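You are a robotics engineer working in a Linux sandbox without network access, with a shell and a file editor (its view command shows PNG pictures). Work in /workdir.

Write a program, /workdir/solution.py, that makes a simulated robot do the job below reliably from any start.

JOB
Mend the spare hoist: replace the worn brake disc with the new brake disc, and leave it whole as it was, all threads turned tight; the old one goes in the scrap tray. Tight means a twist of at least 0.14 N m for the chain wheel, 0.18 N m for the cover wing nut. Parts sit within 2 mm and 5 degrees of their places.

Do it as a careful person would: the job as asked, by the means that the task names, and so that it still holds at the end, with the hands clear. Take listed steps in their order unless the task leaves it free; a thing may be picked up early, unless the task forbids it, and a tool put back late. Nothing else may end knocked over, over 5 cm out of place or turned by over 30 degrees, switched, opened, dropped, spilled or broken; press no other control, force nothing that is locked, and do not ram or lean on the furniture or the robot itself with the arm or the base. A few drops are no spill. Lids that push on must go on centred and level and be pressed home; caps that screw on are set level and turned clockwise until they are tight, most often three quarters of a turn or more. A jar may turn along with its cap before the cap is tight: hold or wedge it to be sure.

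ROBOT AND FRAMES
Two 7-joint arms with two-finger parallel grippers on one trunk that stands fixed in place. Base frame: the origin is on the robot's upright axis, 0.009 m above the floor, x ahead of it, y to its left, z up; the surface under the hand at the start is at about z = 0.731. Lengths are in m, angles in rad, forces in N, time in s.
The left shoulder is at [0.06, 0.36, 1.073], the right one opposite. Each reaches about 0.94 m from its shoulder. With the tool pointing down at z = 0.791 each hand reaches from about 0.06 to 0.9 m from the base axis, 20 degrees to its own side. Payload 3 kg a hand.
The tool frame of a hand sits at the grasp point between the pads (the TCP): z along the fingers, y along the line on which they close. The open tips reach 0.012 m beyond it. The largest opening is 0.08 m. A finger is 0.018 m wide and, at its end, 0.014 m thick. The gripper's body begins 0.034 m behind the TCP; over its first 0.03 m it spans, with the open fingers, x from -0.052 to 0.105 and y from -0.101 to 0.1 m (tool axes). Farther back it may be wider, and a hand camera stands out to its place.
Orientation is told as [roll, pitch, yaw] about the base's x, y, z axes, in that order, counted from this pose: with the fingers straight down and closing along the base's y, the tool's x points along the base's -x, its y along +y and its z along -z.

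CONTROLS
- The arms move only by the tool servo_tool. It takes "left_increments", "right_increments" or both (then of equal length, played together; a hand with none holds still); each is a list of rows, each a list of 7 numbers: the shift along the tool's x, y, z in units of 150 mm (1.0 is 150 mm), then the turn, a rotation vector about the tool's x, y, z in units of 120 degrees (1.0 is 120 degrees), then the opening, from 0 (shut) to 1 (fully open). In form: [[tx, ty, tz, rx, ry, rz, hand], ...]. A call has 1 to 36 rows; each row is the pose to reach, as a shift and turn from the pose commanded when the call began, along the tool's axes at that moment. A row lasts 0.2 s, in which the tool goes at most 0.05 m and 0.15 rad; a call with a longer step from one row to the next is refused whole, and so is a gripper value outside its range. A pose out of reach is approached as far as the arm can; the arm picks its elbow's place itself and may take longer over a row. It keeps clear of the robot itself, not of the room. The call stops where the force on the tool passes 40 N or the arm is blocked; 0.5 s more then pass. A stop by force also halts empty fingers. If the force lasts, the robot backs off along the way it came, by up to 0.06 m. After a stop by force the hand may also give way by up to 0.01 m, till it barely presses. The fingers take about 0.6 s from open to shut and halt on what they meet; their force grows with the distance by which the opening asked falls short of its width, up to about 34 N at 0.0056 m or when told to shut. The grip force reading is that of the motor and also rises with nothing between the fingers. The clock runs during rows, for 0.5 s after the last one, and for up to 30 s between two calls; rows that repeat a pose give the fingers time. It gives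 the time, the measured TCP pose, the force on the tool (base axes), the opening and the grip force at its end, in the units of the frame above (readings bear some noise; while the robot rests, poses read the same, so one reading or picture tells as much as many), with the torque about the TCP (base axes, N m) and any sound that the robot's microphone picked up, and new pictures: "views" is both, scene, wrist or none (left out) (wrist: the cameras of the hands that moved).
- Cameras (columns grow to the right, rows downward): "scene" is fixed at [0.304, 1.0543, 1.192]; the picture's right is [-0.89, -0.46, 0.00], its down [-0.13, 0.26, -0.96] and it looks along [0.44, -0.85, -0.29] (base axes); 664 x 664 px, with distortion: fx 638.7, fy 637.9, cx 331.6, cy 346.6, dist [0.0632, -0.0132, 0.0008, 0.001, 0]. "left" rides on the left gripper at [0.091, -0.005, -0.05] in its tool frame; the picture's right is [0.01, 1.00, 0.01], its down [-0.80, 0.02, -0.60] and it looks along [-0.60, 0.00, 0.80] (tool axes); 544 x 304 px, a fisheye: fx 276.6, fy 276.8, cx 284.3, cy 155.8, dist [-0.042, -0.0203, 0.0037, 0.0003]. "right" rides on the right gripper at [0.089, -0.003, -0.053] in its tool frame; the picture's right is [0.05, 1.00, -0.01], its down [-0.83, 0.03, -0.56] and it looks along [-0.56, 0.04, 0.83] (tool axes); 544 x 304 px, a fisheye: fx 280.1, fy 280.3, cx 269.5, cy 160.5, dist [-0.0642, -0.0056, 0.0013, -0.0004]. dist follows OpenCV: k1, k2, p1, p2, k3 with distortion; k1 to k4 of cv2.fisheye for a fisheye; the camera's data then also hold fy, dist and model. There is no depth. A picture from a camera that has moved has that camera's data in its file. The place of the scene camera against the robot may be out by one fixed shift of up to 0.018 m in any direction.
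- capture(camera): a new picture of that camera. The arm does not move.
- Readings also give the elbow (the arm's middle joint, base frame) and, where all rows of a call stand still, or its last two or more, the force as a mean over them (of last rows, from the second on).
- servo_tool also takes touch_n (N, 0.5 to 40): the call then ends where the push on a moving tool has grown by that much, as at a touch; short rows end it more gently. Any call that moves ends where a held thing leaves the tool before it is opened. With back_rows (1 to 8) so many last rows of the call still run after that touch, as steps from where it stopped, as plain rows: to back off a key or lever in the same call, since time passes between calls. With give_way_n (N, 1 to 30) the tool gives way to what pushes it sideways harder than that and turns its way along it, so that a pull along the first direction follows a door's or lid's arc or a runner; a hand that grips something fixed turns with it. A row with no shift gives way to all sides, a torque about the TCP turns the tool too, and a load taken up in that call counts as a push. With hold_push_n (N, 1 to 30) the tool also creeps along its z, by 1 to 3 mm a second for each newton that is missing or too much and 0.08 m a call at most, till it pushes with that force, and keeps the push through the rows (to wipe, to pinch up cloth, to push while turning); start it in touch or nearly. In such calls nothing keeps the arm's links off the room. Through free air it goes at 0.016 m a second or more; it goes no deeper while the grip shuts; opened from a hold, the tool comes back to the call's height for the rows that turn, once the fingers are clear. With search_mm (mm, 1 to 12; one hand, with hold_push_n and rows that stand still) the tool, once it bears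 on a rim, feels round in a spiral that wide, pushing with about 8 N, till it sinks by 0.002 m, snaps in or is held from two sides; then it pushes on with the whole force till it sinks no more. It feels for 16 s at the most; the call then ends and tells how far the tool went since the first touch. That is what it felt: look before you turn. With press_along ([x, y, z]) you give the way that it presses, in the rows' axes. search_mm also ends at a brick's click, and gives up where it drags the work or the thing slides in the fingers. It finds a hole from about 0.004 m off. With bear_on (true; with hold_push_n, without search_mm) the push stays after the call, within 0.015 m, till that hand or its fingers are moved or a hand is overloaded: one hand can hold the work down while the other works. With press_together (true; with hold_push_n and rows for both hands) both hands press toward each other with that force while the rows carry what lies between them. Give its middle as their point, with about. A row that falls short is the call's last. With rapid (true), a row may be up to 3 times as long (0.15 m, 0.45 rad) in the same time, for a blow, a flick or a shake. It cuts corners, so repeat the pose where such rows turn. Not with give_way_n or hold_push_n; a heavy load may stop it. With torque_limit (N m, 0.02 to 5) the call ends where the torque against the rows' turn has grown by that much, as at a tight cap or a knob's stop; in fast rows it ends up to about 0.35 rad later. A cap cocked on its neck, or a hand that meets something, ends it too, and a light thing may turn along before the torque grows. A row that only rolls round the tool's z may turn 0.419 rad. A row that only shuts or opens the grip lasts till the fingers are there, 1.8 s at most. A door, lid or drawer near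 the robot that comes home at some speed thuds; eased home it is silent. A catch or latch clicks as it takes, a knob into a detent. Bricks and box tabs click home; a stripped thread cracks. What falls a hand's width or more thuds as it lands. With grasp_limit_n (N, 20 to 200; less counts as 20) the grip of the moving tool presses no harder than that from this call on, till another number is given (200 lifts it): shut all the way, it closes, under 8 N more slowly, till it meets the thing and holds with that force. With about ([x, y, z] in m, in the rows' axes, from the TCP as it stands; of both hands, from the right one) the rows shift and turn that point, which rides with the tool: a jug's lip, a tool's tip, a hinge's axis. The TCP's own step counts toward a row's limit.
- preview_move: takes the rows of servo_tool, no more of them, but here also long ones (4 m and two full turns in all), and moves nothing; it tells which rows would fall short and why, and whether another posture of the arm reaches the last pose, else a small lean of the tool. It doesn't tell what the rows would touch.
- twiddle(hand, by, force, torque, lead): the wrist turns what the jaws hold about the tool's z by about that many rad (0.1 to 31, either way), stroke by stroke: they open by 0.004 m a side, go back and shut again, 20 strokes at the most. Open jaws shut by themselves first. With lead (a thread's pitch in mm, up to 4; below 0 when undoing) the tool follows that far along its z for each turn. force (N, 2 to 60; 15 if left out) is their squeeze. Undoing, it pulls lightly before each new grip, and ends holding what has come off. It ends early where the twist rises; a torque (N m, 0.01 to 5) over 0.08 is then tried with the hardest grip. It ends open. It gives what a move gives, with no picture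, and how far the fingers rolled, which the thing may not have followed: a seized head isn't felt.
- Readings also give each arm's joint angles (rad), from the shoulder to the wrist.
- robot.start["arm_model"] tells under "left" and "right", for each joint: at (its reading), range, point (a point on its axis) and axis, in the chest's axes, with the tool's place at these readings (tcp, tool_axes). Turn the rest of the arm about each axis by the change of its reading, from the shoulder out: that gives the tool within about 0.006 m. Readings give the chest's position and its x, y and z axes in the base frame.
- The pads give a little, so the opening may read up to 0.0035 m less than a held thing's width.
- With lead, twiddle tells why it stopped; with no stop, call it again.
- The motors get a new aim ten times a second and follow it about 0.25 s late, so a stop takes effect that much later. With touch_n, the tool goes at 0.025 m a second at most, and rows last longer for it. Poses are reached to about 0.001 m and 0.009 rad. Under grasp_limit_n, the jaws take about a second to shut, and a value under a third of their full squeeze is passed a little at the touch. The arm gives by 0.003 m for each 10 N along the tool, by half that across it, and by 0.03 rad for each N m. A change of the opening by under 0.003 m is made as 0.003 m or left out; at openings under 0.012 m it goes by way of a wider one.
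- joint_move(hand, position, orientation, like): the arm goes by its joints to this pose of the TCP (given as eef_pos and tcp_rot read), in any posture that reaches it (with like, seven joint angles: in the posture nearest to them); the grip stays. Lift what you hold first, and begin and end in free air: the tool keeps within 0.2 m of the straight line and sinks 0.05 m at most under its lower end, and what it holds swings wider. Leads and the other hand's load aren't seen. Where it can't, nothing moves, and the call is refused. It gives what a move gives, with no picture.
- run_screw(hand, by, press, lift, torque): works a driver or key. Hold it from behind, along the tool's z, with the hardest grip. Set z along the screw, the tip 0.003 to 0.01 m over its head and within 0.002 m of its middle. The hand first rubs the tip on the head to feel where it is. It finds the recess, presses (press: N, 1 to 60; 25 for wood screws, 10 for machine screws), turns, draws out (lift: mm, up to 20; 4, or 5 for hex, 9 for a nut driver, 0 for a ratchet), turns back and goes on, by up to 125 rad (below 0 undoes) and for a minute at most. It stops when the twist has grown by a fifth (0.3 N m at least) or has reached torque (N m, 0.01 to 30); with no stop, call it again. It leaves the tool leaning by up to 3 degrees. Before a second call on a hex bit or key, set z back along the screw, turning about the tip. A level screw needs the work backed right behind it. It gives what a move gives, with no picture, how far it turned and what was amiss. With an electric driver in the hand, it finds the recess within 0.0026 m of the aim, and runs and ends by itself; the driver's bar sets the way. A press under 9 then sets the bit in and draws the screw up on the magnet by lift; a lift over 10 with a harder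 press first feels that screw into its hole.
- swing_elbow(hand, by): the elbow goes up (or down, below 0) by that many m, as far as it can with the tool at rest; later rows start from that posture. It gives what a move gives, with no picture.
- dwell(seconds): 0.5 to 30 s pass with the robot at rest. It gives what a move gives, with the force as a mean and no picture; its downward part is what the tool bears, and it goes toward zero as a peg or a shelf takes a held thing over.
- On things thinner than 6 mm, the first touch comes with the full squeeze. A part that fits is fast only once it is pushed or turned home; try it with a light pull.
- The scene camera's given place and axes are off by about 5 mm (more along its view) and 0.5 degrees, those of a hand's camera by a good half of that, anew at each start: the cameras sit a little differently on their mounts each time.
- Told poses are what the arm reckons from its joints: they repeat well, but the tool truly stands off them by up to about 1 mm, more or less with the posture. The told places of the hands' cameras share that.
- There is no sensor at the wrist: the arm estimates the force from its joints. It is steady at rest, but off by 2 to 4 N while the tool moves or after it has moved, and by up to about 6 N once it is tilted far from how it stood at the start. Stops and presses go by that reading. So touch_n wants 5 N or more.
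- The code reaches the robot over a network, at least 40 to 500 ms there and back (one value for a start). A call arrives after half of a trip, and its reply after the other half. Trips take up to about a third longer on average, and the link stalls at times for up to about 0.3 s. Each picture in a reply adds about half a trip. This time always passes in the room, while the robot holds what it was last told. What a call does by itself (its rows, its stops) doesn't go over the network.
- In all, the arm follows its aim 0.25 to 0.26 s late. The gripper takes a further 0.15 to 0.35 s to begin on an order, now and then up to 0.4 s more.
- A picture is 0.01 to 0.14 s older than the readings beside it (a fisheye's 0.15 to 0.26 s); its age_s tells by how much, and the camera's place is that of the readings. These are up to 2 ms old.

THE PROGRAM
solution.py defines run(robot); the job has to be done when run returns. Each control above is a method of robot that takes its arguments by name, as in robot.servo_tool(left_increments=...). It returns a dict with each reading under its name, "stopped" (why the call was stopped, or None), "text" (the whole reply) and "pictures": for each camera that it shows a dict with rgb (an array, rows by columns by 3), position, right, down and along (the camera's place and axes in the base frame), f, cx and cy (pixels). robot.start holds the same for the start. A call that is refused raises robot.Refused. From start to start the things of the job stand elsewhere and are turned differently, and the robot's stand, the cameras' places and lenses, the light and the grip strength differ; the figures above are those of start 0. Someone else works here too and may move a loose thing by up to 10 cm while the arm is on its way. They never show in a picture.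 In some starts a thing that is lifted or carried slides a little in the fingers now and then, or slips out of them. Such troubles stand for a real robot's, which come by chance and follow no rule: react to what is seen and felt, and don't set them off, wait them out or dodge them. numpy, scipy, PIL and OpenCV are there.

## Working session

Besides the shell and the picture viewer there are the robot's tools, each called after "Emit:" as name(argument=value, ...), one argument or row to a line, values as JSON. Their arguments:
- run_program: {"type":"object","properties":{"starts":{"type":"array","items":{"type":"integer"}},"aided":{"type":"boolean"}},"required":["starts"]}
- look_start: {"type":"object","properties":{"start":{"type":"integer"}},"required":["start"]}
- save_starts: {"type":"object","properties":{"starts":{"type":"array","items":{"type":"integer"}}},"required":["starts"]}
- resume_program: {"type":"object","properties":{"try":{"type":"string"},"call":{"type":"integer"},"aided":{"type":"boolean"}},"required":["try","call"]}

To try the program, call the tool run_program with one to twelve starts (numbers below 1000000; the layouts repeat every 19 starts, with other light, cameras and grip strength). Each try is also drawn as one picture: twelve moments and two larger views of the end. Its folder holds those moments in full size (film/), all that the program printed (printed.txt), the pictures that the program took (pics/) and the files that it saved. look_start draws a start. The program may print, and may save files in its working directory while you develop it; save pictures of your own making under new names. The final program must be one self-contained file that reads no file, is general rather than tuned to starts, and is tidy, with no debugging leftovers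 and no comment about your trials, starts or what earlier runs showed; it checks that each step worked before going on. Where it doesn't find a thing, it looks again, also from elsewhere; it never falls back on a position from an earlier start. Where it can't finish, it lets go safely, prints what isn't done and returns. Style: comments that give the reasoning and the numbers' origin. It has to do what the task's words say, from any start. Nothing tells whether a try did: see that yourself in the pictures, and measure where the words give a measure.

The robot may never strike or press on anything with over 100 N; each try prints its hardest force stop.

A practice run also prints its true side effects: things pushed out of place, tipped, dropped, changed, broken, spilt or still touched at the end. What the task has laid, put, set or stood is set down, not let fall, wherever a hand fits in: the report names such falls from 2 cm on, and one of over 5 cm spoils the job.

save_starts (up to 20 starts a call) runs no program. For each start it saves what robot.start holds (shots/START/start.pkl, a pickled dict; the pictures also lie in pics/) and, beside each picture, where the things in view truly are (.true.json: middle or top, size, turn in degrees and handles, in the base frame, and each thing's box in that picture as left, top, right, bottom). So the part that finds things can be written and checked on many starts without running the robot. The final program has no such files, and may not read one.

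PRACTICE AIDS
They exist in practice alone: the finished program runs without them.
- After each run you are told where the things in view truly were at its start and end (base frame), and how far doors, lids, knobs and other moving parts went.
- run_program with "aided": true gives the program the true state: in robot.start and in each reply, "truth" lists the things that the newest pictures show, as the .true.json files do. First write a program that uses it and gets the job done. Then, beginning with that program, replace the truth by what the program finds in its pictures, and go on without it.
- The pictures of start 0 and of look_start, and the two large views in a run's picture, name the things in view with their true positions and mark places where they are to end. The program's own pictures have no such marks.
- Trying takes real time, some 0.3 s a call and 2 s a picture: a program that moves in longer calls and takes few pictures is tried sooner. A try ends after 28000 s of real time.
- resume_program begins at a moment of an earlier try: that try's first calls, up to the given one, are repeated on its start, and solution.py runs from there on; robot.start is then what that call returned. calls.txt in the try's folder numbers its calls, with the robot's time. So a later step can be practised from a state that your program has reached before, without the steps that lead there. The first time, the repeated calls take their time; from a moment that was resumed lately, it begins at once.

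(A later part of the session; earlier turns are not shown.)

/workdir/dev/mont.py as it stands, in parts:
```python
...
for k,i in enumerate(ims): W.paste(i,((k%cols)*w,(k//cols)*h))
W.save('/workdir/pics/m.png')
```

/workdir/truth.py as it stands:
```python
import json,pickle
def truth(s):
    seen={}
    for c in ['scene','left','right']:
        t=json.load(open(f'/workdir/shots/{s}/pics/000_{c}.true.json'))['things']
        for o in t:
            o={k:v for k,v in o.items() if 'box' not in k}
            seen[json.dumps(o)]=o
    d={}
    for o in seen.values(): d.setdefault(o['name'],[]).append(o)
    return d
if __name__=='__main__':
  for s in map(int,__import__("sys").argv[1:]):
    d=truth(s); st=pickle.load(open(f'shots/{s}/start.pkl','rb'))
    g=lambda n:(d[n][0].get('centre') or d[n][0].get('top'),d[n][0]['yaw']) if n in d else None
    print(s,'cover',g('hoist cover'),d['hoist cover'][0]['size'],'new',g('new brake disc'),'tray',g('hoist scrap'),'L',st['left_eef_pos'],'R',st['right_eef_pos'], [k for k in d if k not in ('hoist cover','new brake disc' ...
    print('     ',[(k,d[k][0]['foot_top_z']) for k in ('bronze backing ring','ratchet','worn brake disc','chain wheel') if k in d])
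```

```bash
cd /workdir; d=$(ls -d runs/* | tail -1); echo $d; cat $d/printed.txt | cut -c1-240 | sed "s/\['left: [^']*'//" | head -36; tail -1 $d/calls.txt
```

```text
runs/011_start0
shut t=539.6 stop=None pos=[0.4991, -0.0013, 0.7689] rot=[-0.002, -0.004, 0.033] F=[0.9, -1.4, 0.6] T=[0.14, -0.09, -0.02] w=0.0346 ff=34.1 ]
   T: [('chain wheel', [0.499, -0.002, 0.748], 107.0, 0, [0.731, 0.764])]
touch t=546.2 stop=stopped in row 8 (left hand): the force  pos=[0.7328, 0.1325, 0.9074] rot=[0.0, 0.002, -0.002] F=[0.1, 0.5, -2.0] T=[-0.05, -0.03, -0.08] w=0.0346 ff=34.0 ]
   T: [('chain wheel', [0.733, 0.132, 0.886], 105.0, 1, [0.868, 0.904])]
turn t=549.9 stop=None pos=[0.7323, 0.1333, 0.9038] rot=[-0.002, -0.002, -3.137] F=[-2.0, 2.4, -3.0] T=[0.05, 0.03, -0.14] w=0.0346 ff=34.2 ]
   T: [('chain wheel', [0.731, 0.132, 0.882], -75.0, 1, [0.865, 0.9])]
turn t=557.9 stop=None pos=[0.733, 0.1323, 0.9012] rot=[0.0, 0.0, 3.14] F=[-0.4, 0.8, 2.0] T=[-0.14, -0.14, -0.03] w=0.0 ff=26.5 ]
   T: [('chain wheel', [0.732, 0.133, 0.863], -75.0, 0, [0.847, 0.88])]
turn t=566.6 stop=None pos=[0.7329, 0.1328, 0.8988] rot=[0.0, 0.005, 3.138] F=[0.6, 0.5, 2.8] T=[-0.11, 0.02, -0.1] w=0.0 ff=23.6 ]
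   T: [('chain wheel', [0.732, 0.133, 0.863], -75.0, 0, [0.847, 0.88])]
turn t=574.6 stop=None pos=[0.7331, 0.1326, 0.8958] rot=[-0.002, 0.004, 3.142] F=[-0.7, 0.6, 1.7] T=[-0.13, -0.02, -0.08] w=0.0 ff=26.6 ]
   T: [('chain wheel', [0.732, 0.133, 0.863], -75.0, 0, [0.847, 0.88])]
turn t=582.4 stop=None pos=[0.7328, 0.1325, 0.8927] rot=[-0.002, 0.004, 3.138] F=[-1.6, 1.6, 1.5] T=[-0.19, -0.21, -0.12] w=0.0 ff=25.9 ]
   T: [('chain wheel', [0.732, 0.133, 0.863], -77.0, 0, [0.847, 0.88])]
turn t=591.3 stop=None pos=[0.7324, 0.1319, 0.8926] rot=[0.003, 0.007, 3.138] F=[-3.1, -2.1, 6.2] T=[0.08, -0.17, -0.07] w=0.0 ff=23.9 ]
   T: [('chain wheel', [0.732, 0.133, 0.863], -105.0, 0, [0.846, 0.879])]
turn t=600.0 stop=None pos=[0.7313, 0.1343, 0.8867] rot=[0.0, 0.0, 3.135] F=[-5.9, 5.1, 3.4] T=[0.11, -0.05, -0.09] w=0.0345 ff=33.6 ]
   T: [('chain wheel', [0.732, 0.133, 0.86], 74.0, 0, [0.843, 0.877])]
more t=606.3 stop=None pos=[0.733, 0.1338, 0.8868] rot=[-0.004, 0.0, -0.03] F=[-2.1, 2.8, 3.4] T=[-0.22, -0.14, -0.01] w=0.0345 ff=34.0 ]
   T: [('chain wheel', [0.732, 0.133, 0.86], 72.0, 0, [0.843, 0.877])]
more t=607.6 stop=None pos=[0.733, 0.1338, 0.8867] rot=[-0.003, 0.0, -0.059] F=[-1.5, 3.0, 2.8] T=[-0.1, -0.1, -0.05] w=0.0345 ff=34.2 ]
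   T: [('chain wheel', [0.732, 0.133, 0.86], 70.0, 0, [0.843, 0.877])]
more t=608.8 stop=None pos=[0.733, 0.1337, 0.8867] rot=[-0.004, 0.002, -0.091] F=[-1.6, 1.6, 2.1] T=[0.14, -0.19, 0.0] w=0.0345 ff=33.7 ]
   T: [('chain wheel', [0.732, 0.133, 0.86], 69.0, 0, [0.843, 0.876])]
more t=610.1 stop=None pos=[0.733, 0.1337, 0.8867] rot=[-0.004, 0.001, -0.115] F=[-1.9, 1.5, 1.6] T=[0.11, -0.12, -0.02] w=0.0345 ff=33.8 ]
   T: [('chain wheel', [0.732, 0.133, 0.86], 67.0, 0, [0.843, 0.876])]
more t=611.4 stop=None pos=[0.7329, 0.1337, 0.8866] rot=[-0.002, -0.002, -0.152] F=[-1.6, 0.5, 1.3] T=[0.07, -0.03, -0.05] w=0.0345 ff=33.9 ]
   T: [('chain wheel', [0.732, 0.133, 0.86], 65.0, 0, [0.843, 0.876])]
more t=612.6 stop=None pos=[0.7329, 0.1337, 0.8866] rot=[-0.002, -0.002, -0.178] F=[-2.3, 0.4, 1.6] T=[0.12, -0.14, 0.04] w=0.0345 ff=34.4 ]
   T: [('chain wheel', [0.732, 0.133, 0.86], 64.0, 0, [0.843, 0.876])]
more t=613.9 stop=None pos=[0.7329, 0.1337, 0.8866] rot=[-0.002, -0.002, -0.213] F=[-2.8, 1.4, 1.8] T=[0.11, -0.15, 0.12] w=0.0345 ff=34.4 ]
   T: [('chain wheel', [0.732, 0.133, 0.86], 62.0, 0, [0.843, 0.876])]
more t=615.2 stop=None pos=[0.733, 0.1337, 0.8866] rot=[-0.002, 0.0, -0.239] F=[-2.0, 3.2, 2.2] T=[-0.07, -0.01, 0.07] w=0.0345 ff=33.5 ]
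   T: [('chain wheel', [0.732, 0.133, 0.86], 60.0, 0, [0.843, 0.876])]
open t=616.2 stop=None pos=[0.7332, 0.1328, 0.8864] rot=[-0.002, 0.0, -0.24] F=[0.0, 0.7, 0.6] T=[-0.06, -0.04, -0.02] w=0.0495 ff=0.2 ]
   T: [('new brake disc', [0.732, 0.133, 0.833], 64.0, 0, [0.83, 0.836]), ('chain wheel', [0.732, 0.133, 0.86], 60.0, 0, [0.843, 0.876])]
345 641.2 s servo_tool
```

```bash
cd /workdir; cat > dev/cam0.py <<'E'
import numpy as np, cv2, json, pickle, sys
from PIL import Image
sys.path.insert(0,'/workdir')
def load(f):
    p=json.load(open(f.replace('.png','.json'))); p['rgb']=np.array(Image.open(f).convert('RGB')); return p
def project(p,P):
    d=(P-np.array(p['position']))@np.array([p['right'],p['down'],p['along']]).T
    x,y,z=d[...,0],d[...,1],d[...,2]; k=p['dist']
    if p['model']=='fisheye':
        r=np.hypot(x,y)+1e-12; t=np.arctan2(r,z); t2=t*t
        g=t*(1+t2*(k[0]+t2*(k[1]+t2*(k[2]+t2*k[3]))))/r; u,v=x*g,y*g; bad=t>1.25
    else:
        x=x/z;y=y/z;r2=x*x+y*y;g=1+r2*(k[0]+r2*(k[1]+r2*k[4]))
        u=x*g+2*k[2]*x*y+k[3]*(r2+2*x*x); v=y*g+k[2]*(r2+2*y*y)+2*k[3]*x*y; bad=(z<0)|(r2>1.5)
    o=np.stack([p['cx']+p['f']*u,p['cy']+p['fy']*v],-1); o[bad]=-100; return o
def ortho(p,x0,x1,y0,y1,z,res):
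    X,Y=np.meshgrid(np.arange(x1,x0,-res),np.arange(y1,y0,-res),indexing='ij')
    uv=project(p,np.stack([X,Y,X*0+z],-1)).astype(np.float32)
    return cv2.remap(p['rgb'],uv[...,0],uv[...,1],cv2.INTER_CUBIC)
E
python3 - <<'E'
import sys; sys.path.insert(0,'/workdir/dev')
from cam0 import *
from truth import truth
ims=[]
for s in range(19):
    z=truth(s)['hoist cover'][0]; z=z['foot_top_z'][1]-0.161*z['size'][0]/0.15
    p=load(f'/workdir/shots/{s}/pics/000_scene.png')
    im=ortho(p,0.2,1.1,-0.6,0.6,z,0.003)
    for c in ('left','right'):
        o=ortho(load(f'/workdir/shots/{s}/pics/000_{c}.png'),0.2,1.1,-0.6,0.6,z,0.003)
        m=(im.sum(-1)==0); im[m]=o[m]
    for x in (0.3,0.4,0.5): cv2.line(im,(0,int((1.1-x)/0.003)),(400,int((1.1-x)/0.003)),(0,255,255),1)
    cv2.line(im,(200,0),(200,300),(0,255,255),1)
    cv2.putText(im,str(s),(5,20),0,0.6,(255,255,0),2)
    ims.append(im[:300,:400])
ims.append(ims[0]*0)
Image.fromarray(np.vstack([np.hstack(ims[i*5:i*5+5]) for i in range(4)])).save('/workdir/pics/m.png')
E
```

```text
(no output)
```

View /workdir/pics/m.png

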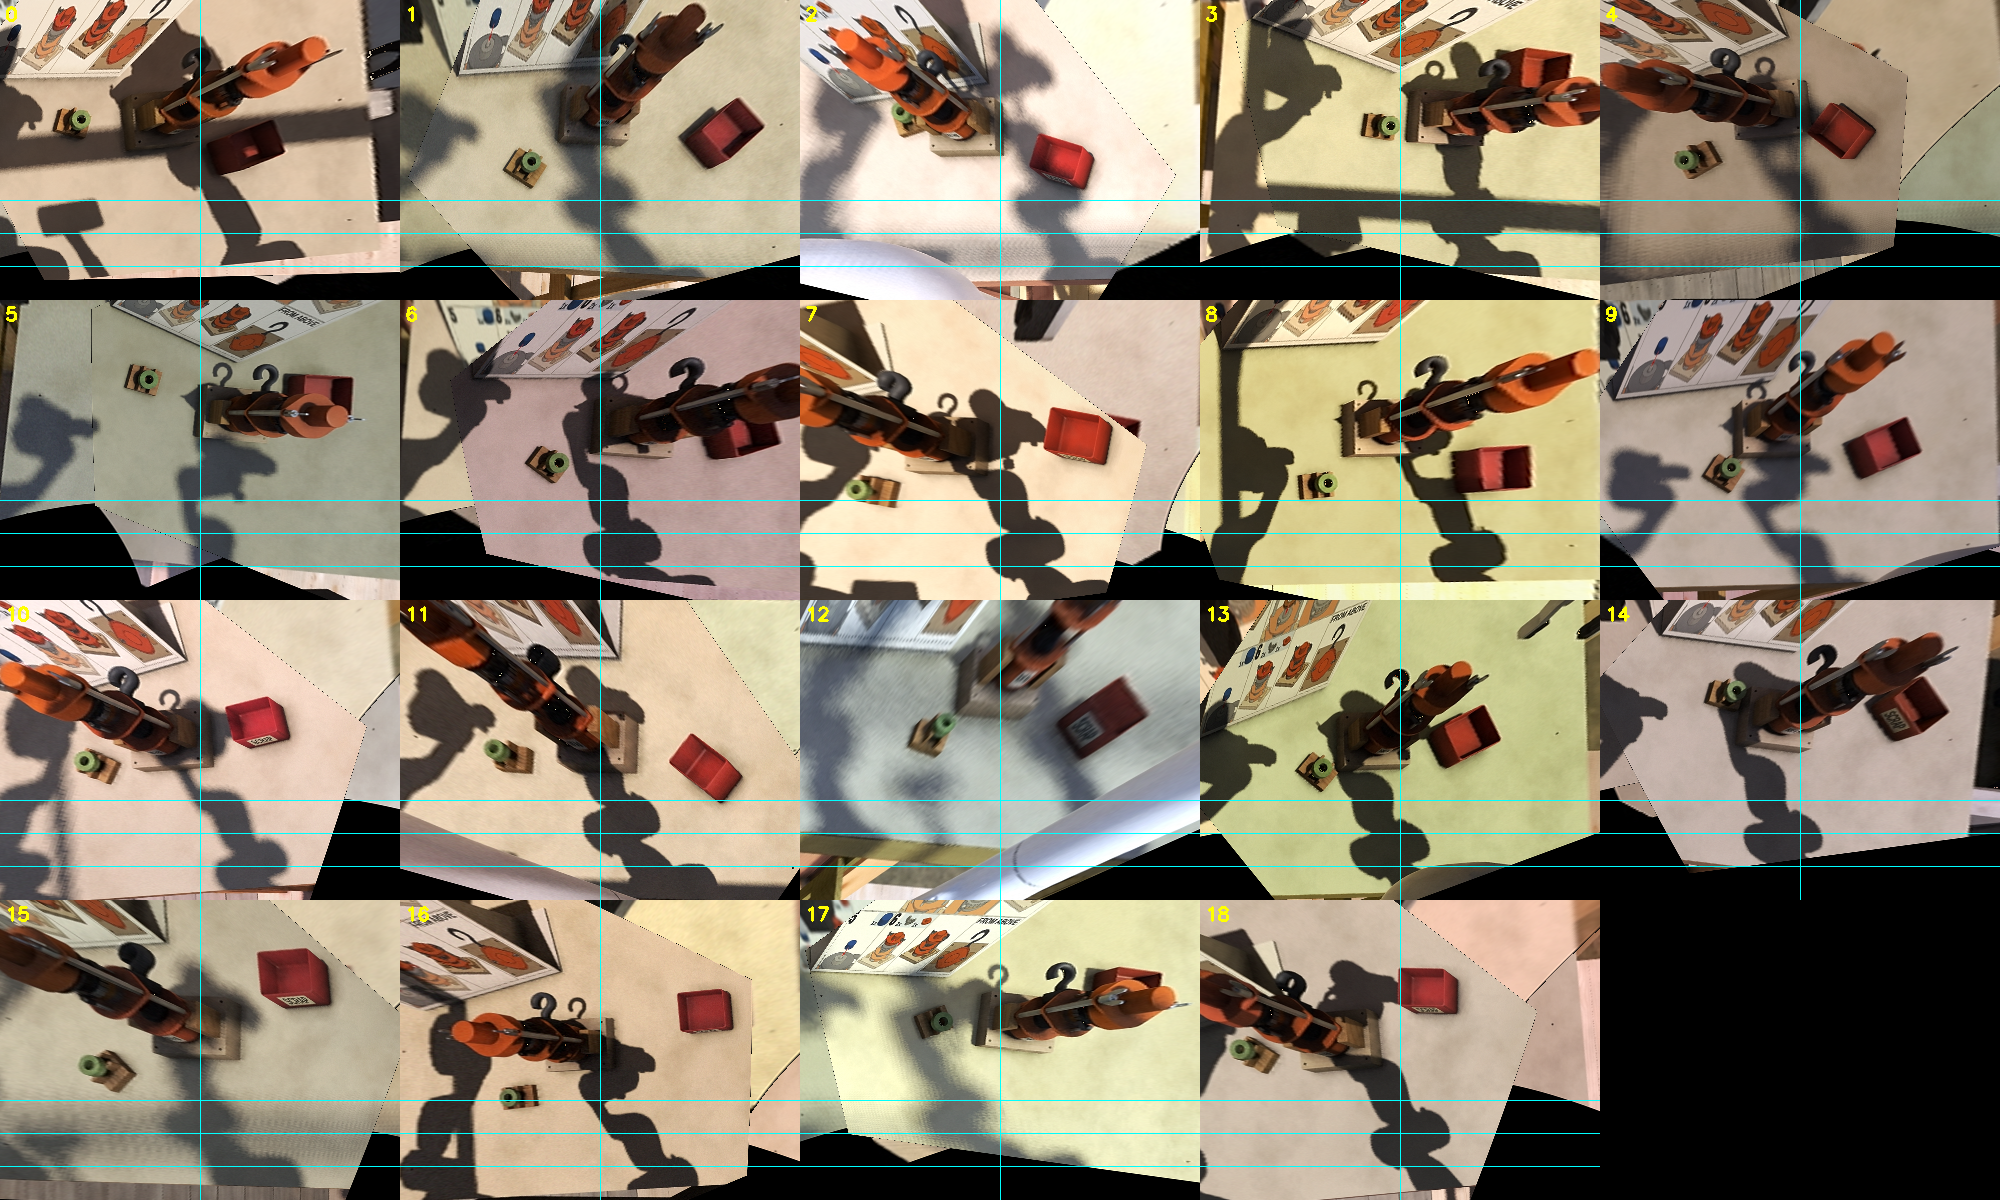

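```bash
cd /workdir; mkdir -p src; cat > src/b_vision.py <<'E'
# --------------------------------------------------------------------------
# Pictures and shapes
# --------------------------------------------------------------------------

class View:
    """One picture, its camera, and the maps that the finders work on."""

    def __init__(self, picture, mount=np.zeros(6)):
        self.picture = picture
        self.remount(mount)
        rgb = cv2.GaussianBlur(picture["rgb"].astype(np.float32), (0, 0), 0.8)
        # Logarithms make a contrast count the same in sun and in shade; the
        # offset keeps the grain of the darkest pixels from counting as one.
        self.log = np.log(rgb + 10.0)
        across, down = (cv2.Sobel(self.log, cv2.CV_32F, i, 1 - i, scale=1 / 8) for i in (1, 0))
        self.slopes = np.dstack([(a * b).mean(2) for a, b in
                                 ((across, across), (across, down), (down, down))])

    def remount(self, mount):
        """Correct the told camera pose by a shift and a turn in the camera's own axes."""
        told = np.array([self.picture[k] for k in ("right", "down", "along")]).T
        self.eye = np.array(self.picture["position"]) + told @ mount[:3]
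        self.axes = told @ Rotation.from_rotvec(mount[3:]).as_matrix()

    def project(self, points):
        """Pixels of base-frame points; what lies outside the lens's field lands off the picture."""
        x, y, z = np.moveaxis((points - self.eye) @ self.axes, -1, 0)
        p, k = self.picture, self.picture["dist"]
        radius = np.hypot(x, y) + 1e-9
        angle = np.arctan2(radius, z)
        if p["model"] == "fisheye":
            a2 = angle * angle
            gain = angle * (1 + a2 * (k[0] + a2 * (k[1] + a2 * (k[2] + a2 * k[3])))) / radius
        else:  # The scene camera only gives rough places, so its tangential terms are left out.
            z = np.maximum(z, 1e-3)
            r2 = (radius / z) ** 2
            gain = (1 + r2 * (k[0] + r2 * k[1])) / z
        pixels = np.stack([p["cx"] + p["f"] * x * gain, p["cy"] + p["fy"] * y * gain], -1)
        pixels[angle > 1.0] = -100.0  # The fisheyes' pictures turn black beyond this angle.
        return pixels

    def inside(self, pixels, margin=2):
        rows, columns = self.log.shape[:2]
        return ((pixels >= margin) & (pixels < [columns - margin, rows - margin])).all(-1)

    @staticmethod
    def sample(image, pixels):
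        """Values of a map at a two-dimensional array of pixels; zero off the picture."""
        return cv2.remap(image, pixels.astype(np.float32), None, cv2.INTER_LINEAR)

    def edge_pixels(self, points, tangents):
        """Pixels of points on edges, and the edges' unit normals in the picture."""
        pixels = self.project(points)
        run = self.project(points + 1e-4 * tangents) - pixels
        run /= np.linalg.norm(run, axis=-1, keepdims=True) + 1e-12
        return pixels, run[..., ::-1] * [1, -1]


def circle(radius, x=0.0, sides=48):
    angles = np.arange(sides) * 2 * np.pi / sides
    return np.stack([x + radius * np.cos(angles), radius * np.sin(angles)], 1)


class Prism:
    """The convex hull of a flat outline, drawn out from `low` to `high` along the third axis."""

    def __init__(self, outline, low, high, axes=np.eye(3)):
        outline = np.array(outline)[ConvexHull(outline).vertices]
        n = len(outline)
        lower, upper = (np.c_[outline, np.full(n, z)] @ axes.T for z in (low, high))
        following = np.roll(np.arange(n), -1)
        walls = np.cross(lower[following] - lower, axes[:, 2])
        walls /= np.linalg.norm(walls, axis=1, keepdims=True)
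        self.normals = np.vstack([walls, -axes[:, 2], axes[:, 2]])
        self.offsets = np.r_[(walls * lower).sum(1), -low, high]
        self.starts = np.vstack([lower, upper, lower[following]])
        self.ends = np.vstack([lower[following], upper[following], upper[following]])
        self.faces = np.c_[np.tile(np.arange(n), 3), np.r_[[n] * n, [n + 1] * n, following]]

    def edges(self, eye, spacing):
        """Points and directions along the outline and the sharp creases seen from `eye`."""
        facing = (self.normals @ eye > self.offsets)[self.faces]
        sharp = (self.normals[self.faces[:, 0]] * self.normals[self.faces[:, 1]]).sum(1) < 0.5
        drawn = (facing[:, 0] != facing[:, 1]) | (facing[:, 0] & sharp)
        starts, runs = self.starts[drawn], (self.ends - self.starts)[drawn]
        lengths = np.linalg.norm(runs, axis=1)
        reached = np.r_[0, np.cumsum(lengths)]
        marks = np.arange(spacing / 2, reached[-1], spacing)
        which = np.searchsorted(reached, marks) - 1
        tangents = runs[which] / lengths[which, None]
        return starts[which] + tangents * (marks - reached[which])[:, None], tangents

    def hides(self, points, eye):
        """Whether the sight lines from these points to `eye` pass through the prism."""
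        outside = points @ self.normals.T - self.offsets + 2e-4
        rate = (eye - points) @ self.normals.T + 1e-12
        crossing = -outside / rate
        enter = np.where(rate < 0, crossing, 0).max(1)
        leave = np.where(rate > 0, crossing, 1).min(1)
        return np.maximum(enter, 0) < leave


def visible_edges(shape, eye, spacing):
    """Edge points and directions of a list of prisms, in its own frame, as seen from `eye`."""
    points, tangents = map(np.vstack, zip(*(prism.edges(eye, spacing) for prism in shape)))
    seen = ~np.any([prism.hides(points, eye) for prism in shape], 0)
    return points[seen], tangents[seen]
E
cat > dev/v0.py <<'E'
import numpy as np, cv2, json, glob, sys
from PIL import Image
from scipy.spatial import ConvexHull
from scipy.spatial.transform import Rotation
from scipy.optimize import least_squares
exec(open('/workdir/src/b_vision.py').read())
def about_z(a): return Rotation.from_euler('z',a).as_matrix()
def load(f):
    p=json.load(open(f.replace('.png','.json'))); p['rgb']=np.array(Image.open(f).convert('RGB')); return p
def overlay(v,items,sc=3,crop=None,gamma=0.7):
    im=(255*(v.picture['rgb']/255.)**gamma).astype(np.uint8)
    im=cv2.resize(im,None,fx=sc,fy=sc,interpolation=cv2.INTER_CUBIC); al=[]
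    for shape,pos,R,s in items:
        P,T=visible_edges(shape,R.T@(v.eye-pos)/s,0.0015)
        px=v.project(pos+s*P@R.T); al.append(px)
        for q in px: cv2.circle(im,tuple(np.round(((q+0.5)*sc-0.5)*8).astype(int)),8,(0,255,255),-1,cv2.LINE_AA,3)
    if crop:
        c=np.median(np.vstack(al),0)*sc; w,h=crop
        im=cv2.getRectSubPix(im,(w,h),(float(c[0]),float(c[1])))
    return im
def grid(ims,cols,name='/workdir/pics/m.png'):
    ims=list(ims)
    while len(ims)%cols: ims.append(ims[0]*0)
    Image.fromarray(np.vstack([np.hstack(ims[i:i+cols]) for i in range(0,len(ims),cols)])).save(name)
E
cat > dev/m1.py <<'E'
exec(open('/workdir/dev/v0.py').read())
def cover(R=0.0525,r=0.0115,e=0.0635,Rd=0.025,zp=0.0167,Rs=0.0522):
    return [Prism(np.vstack([circle(R),circle(r,e),circle(r,-e)]),zp-0.002,zp),Prism(circle(Rs),0,zp-0.001),Prism(circle(Rd),zp-0.001,0.0435)]
UP=np.array([[1,0,0],[0,0,-1],[0,1,0]],float)
wing=np.array([(0.006,0.001),(0.013,0.006),(0.0172,0.013),(0.0165,0.017),(0.013,0.0188),(0.010,0.017),(0.006,0.009)])
nut=[Prism(circle(0.008),0,0.01),Prism(circle(0.004),0.0099,0.01),Prism(wing,-0.0018,0.0018,UP),Prism(wing*[-1,1],-0.0018,0.0018,UP)]
fs=['002_start0/pics/002','002_start0/pics/006','002_start0/pics/008','002_start0/pics/011','003_start0/pics/021','005_start0/pics/181']
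ims=[]
for f in fs:
    v=View(load('/workdir/runs/'+f+'_left.png'))
    ims.append(overlay(v,[(cover(),np.array([0.732,0.1333,0.8463]),about_z(np.radians(-84.7)),0.98),(nut,np.array([0.7263,0.1955,0.864]),about_z(np.radians(176)),0.98),(nut,np.array([0.738,0.0715,0.863]),about_z(np.radians(-91)),0.98)],sc=2,crop=(660,520)))
grid(ims,3)
E
python3 dev/m1.py
```

```text
(no output)
```

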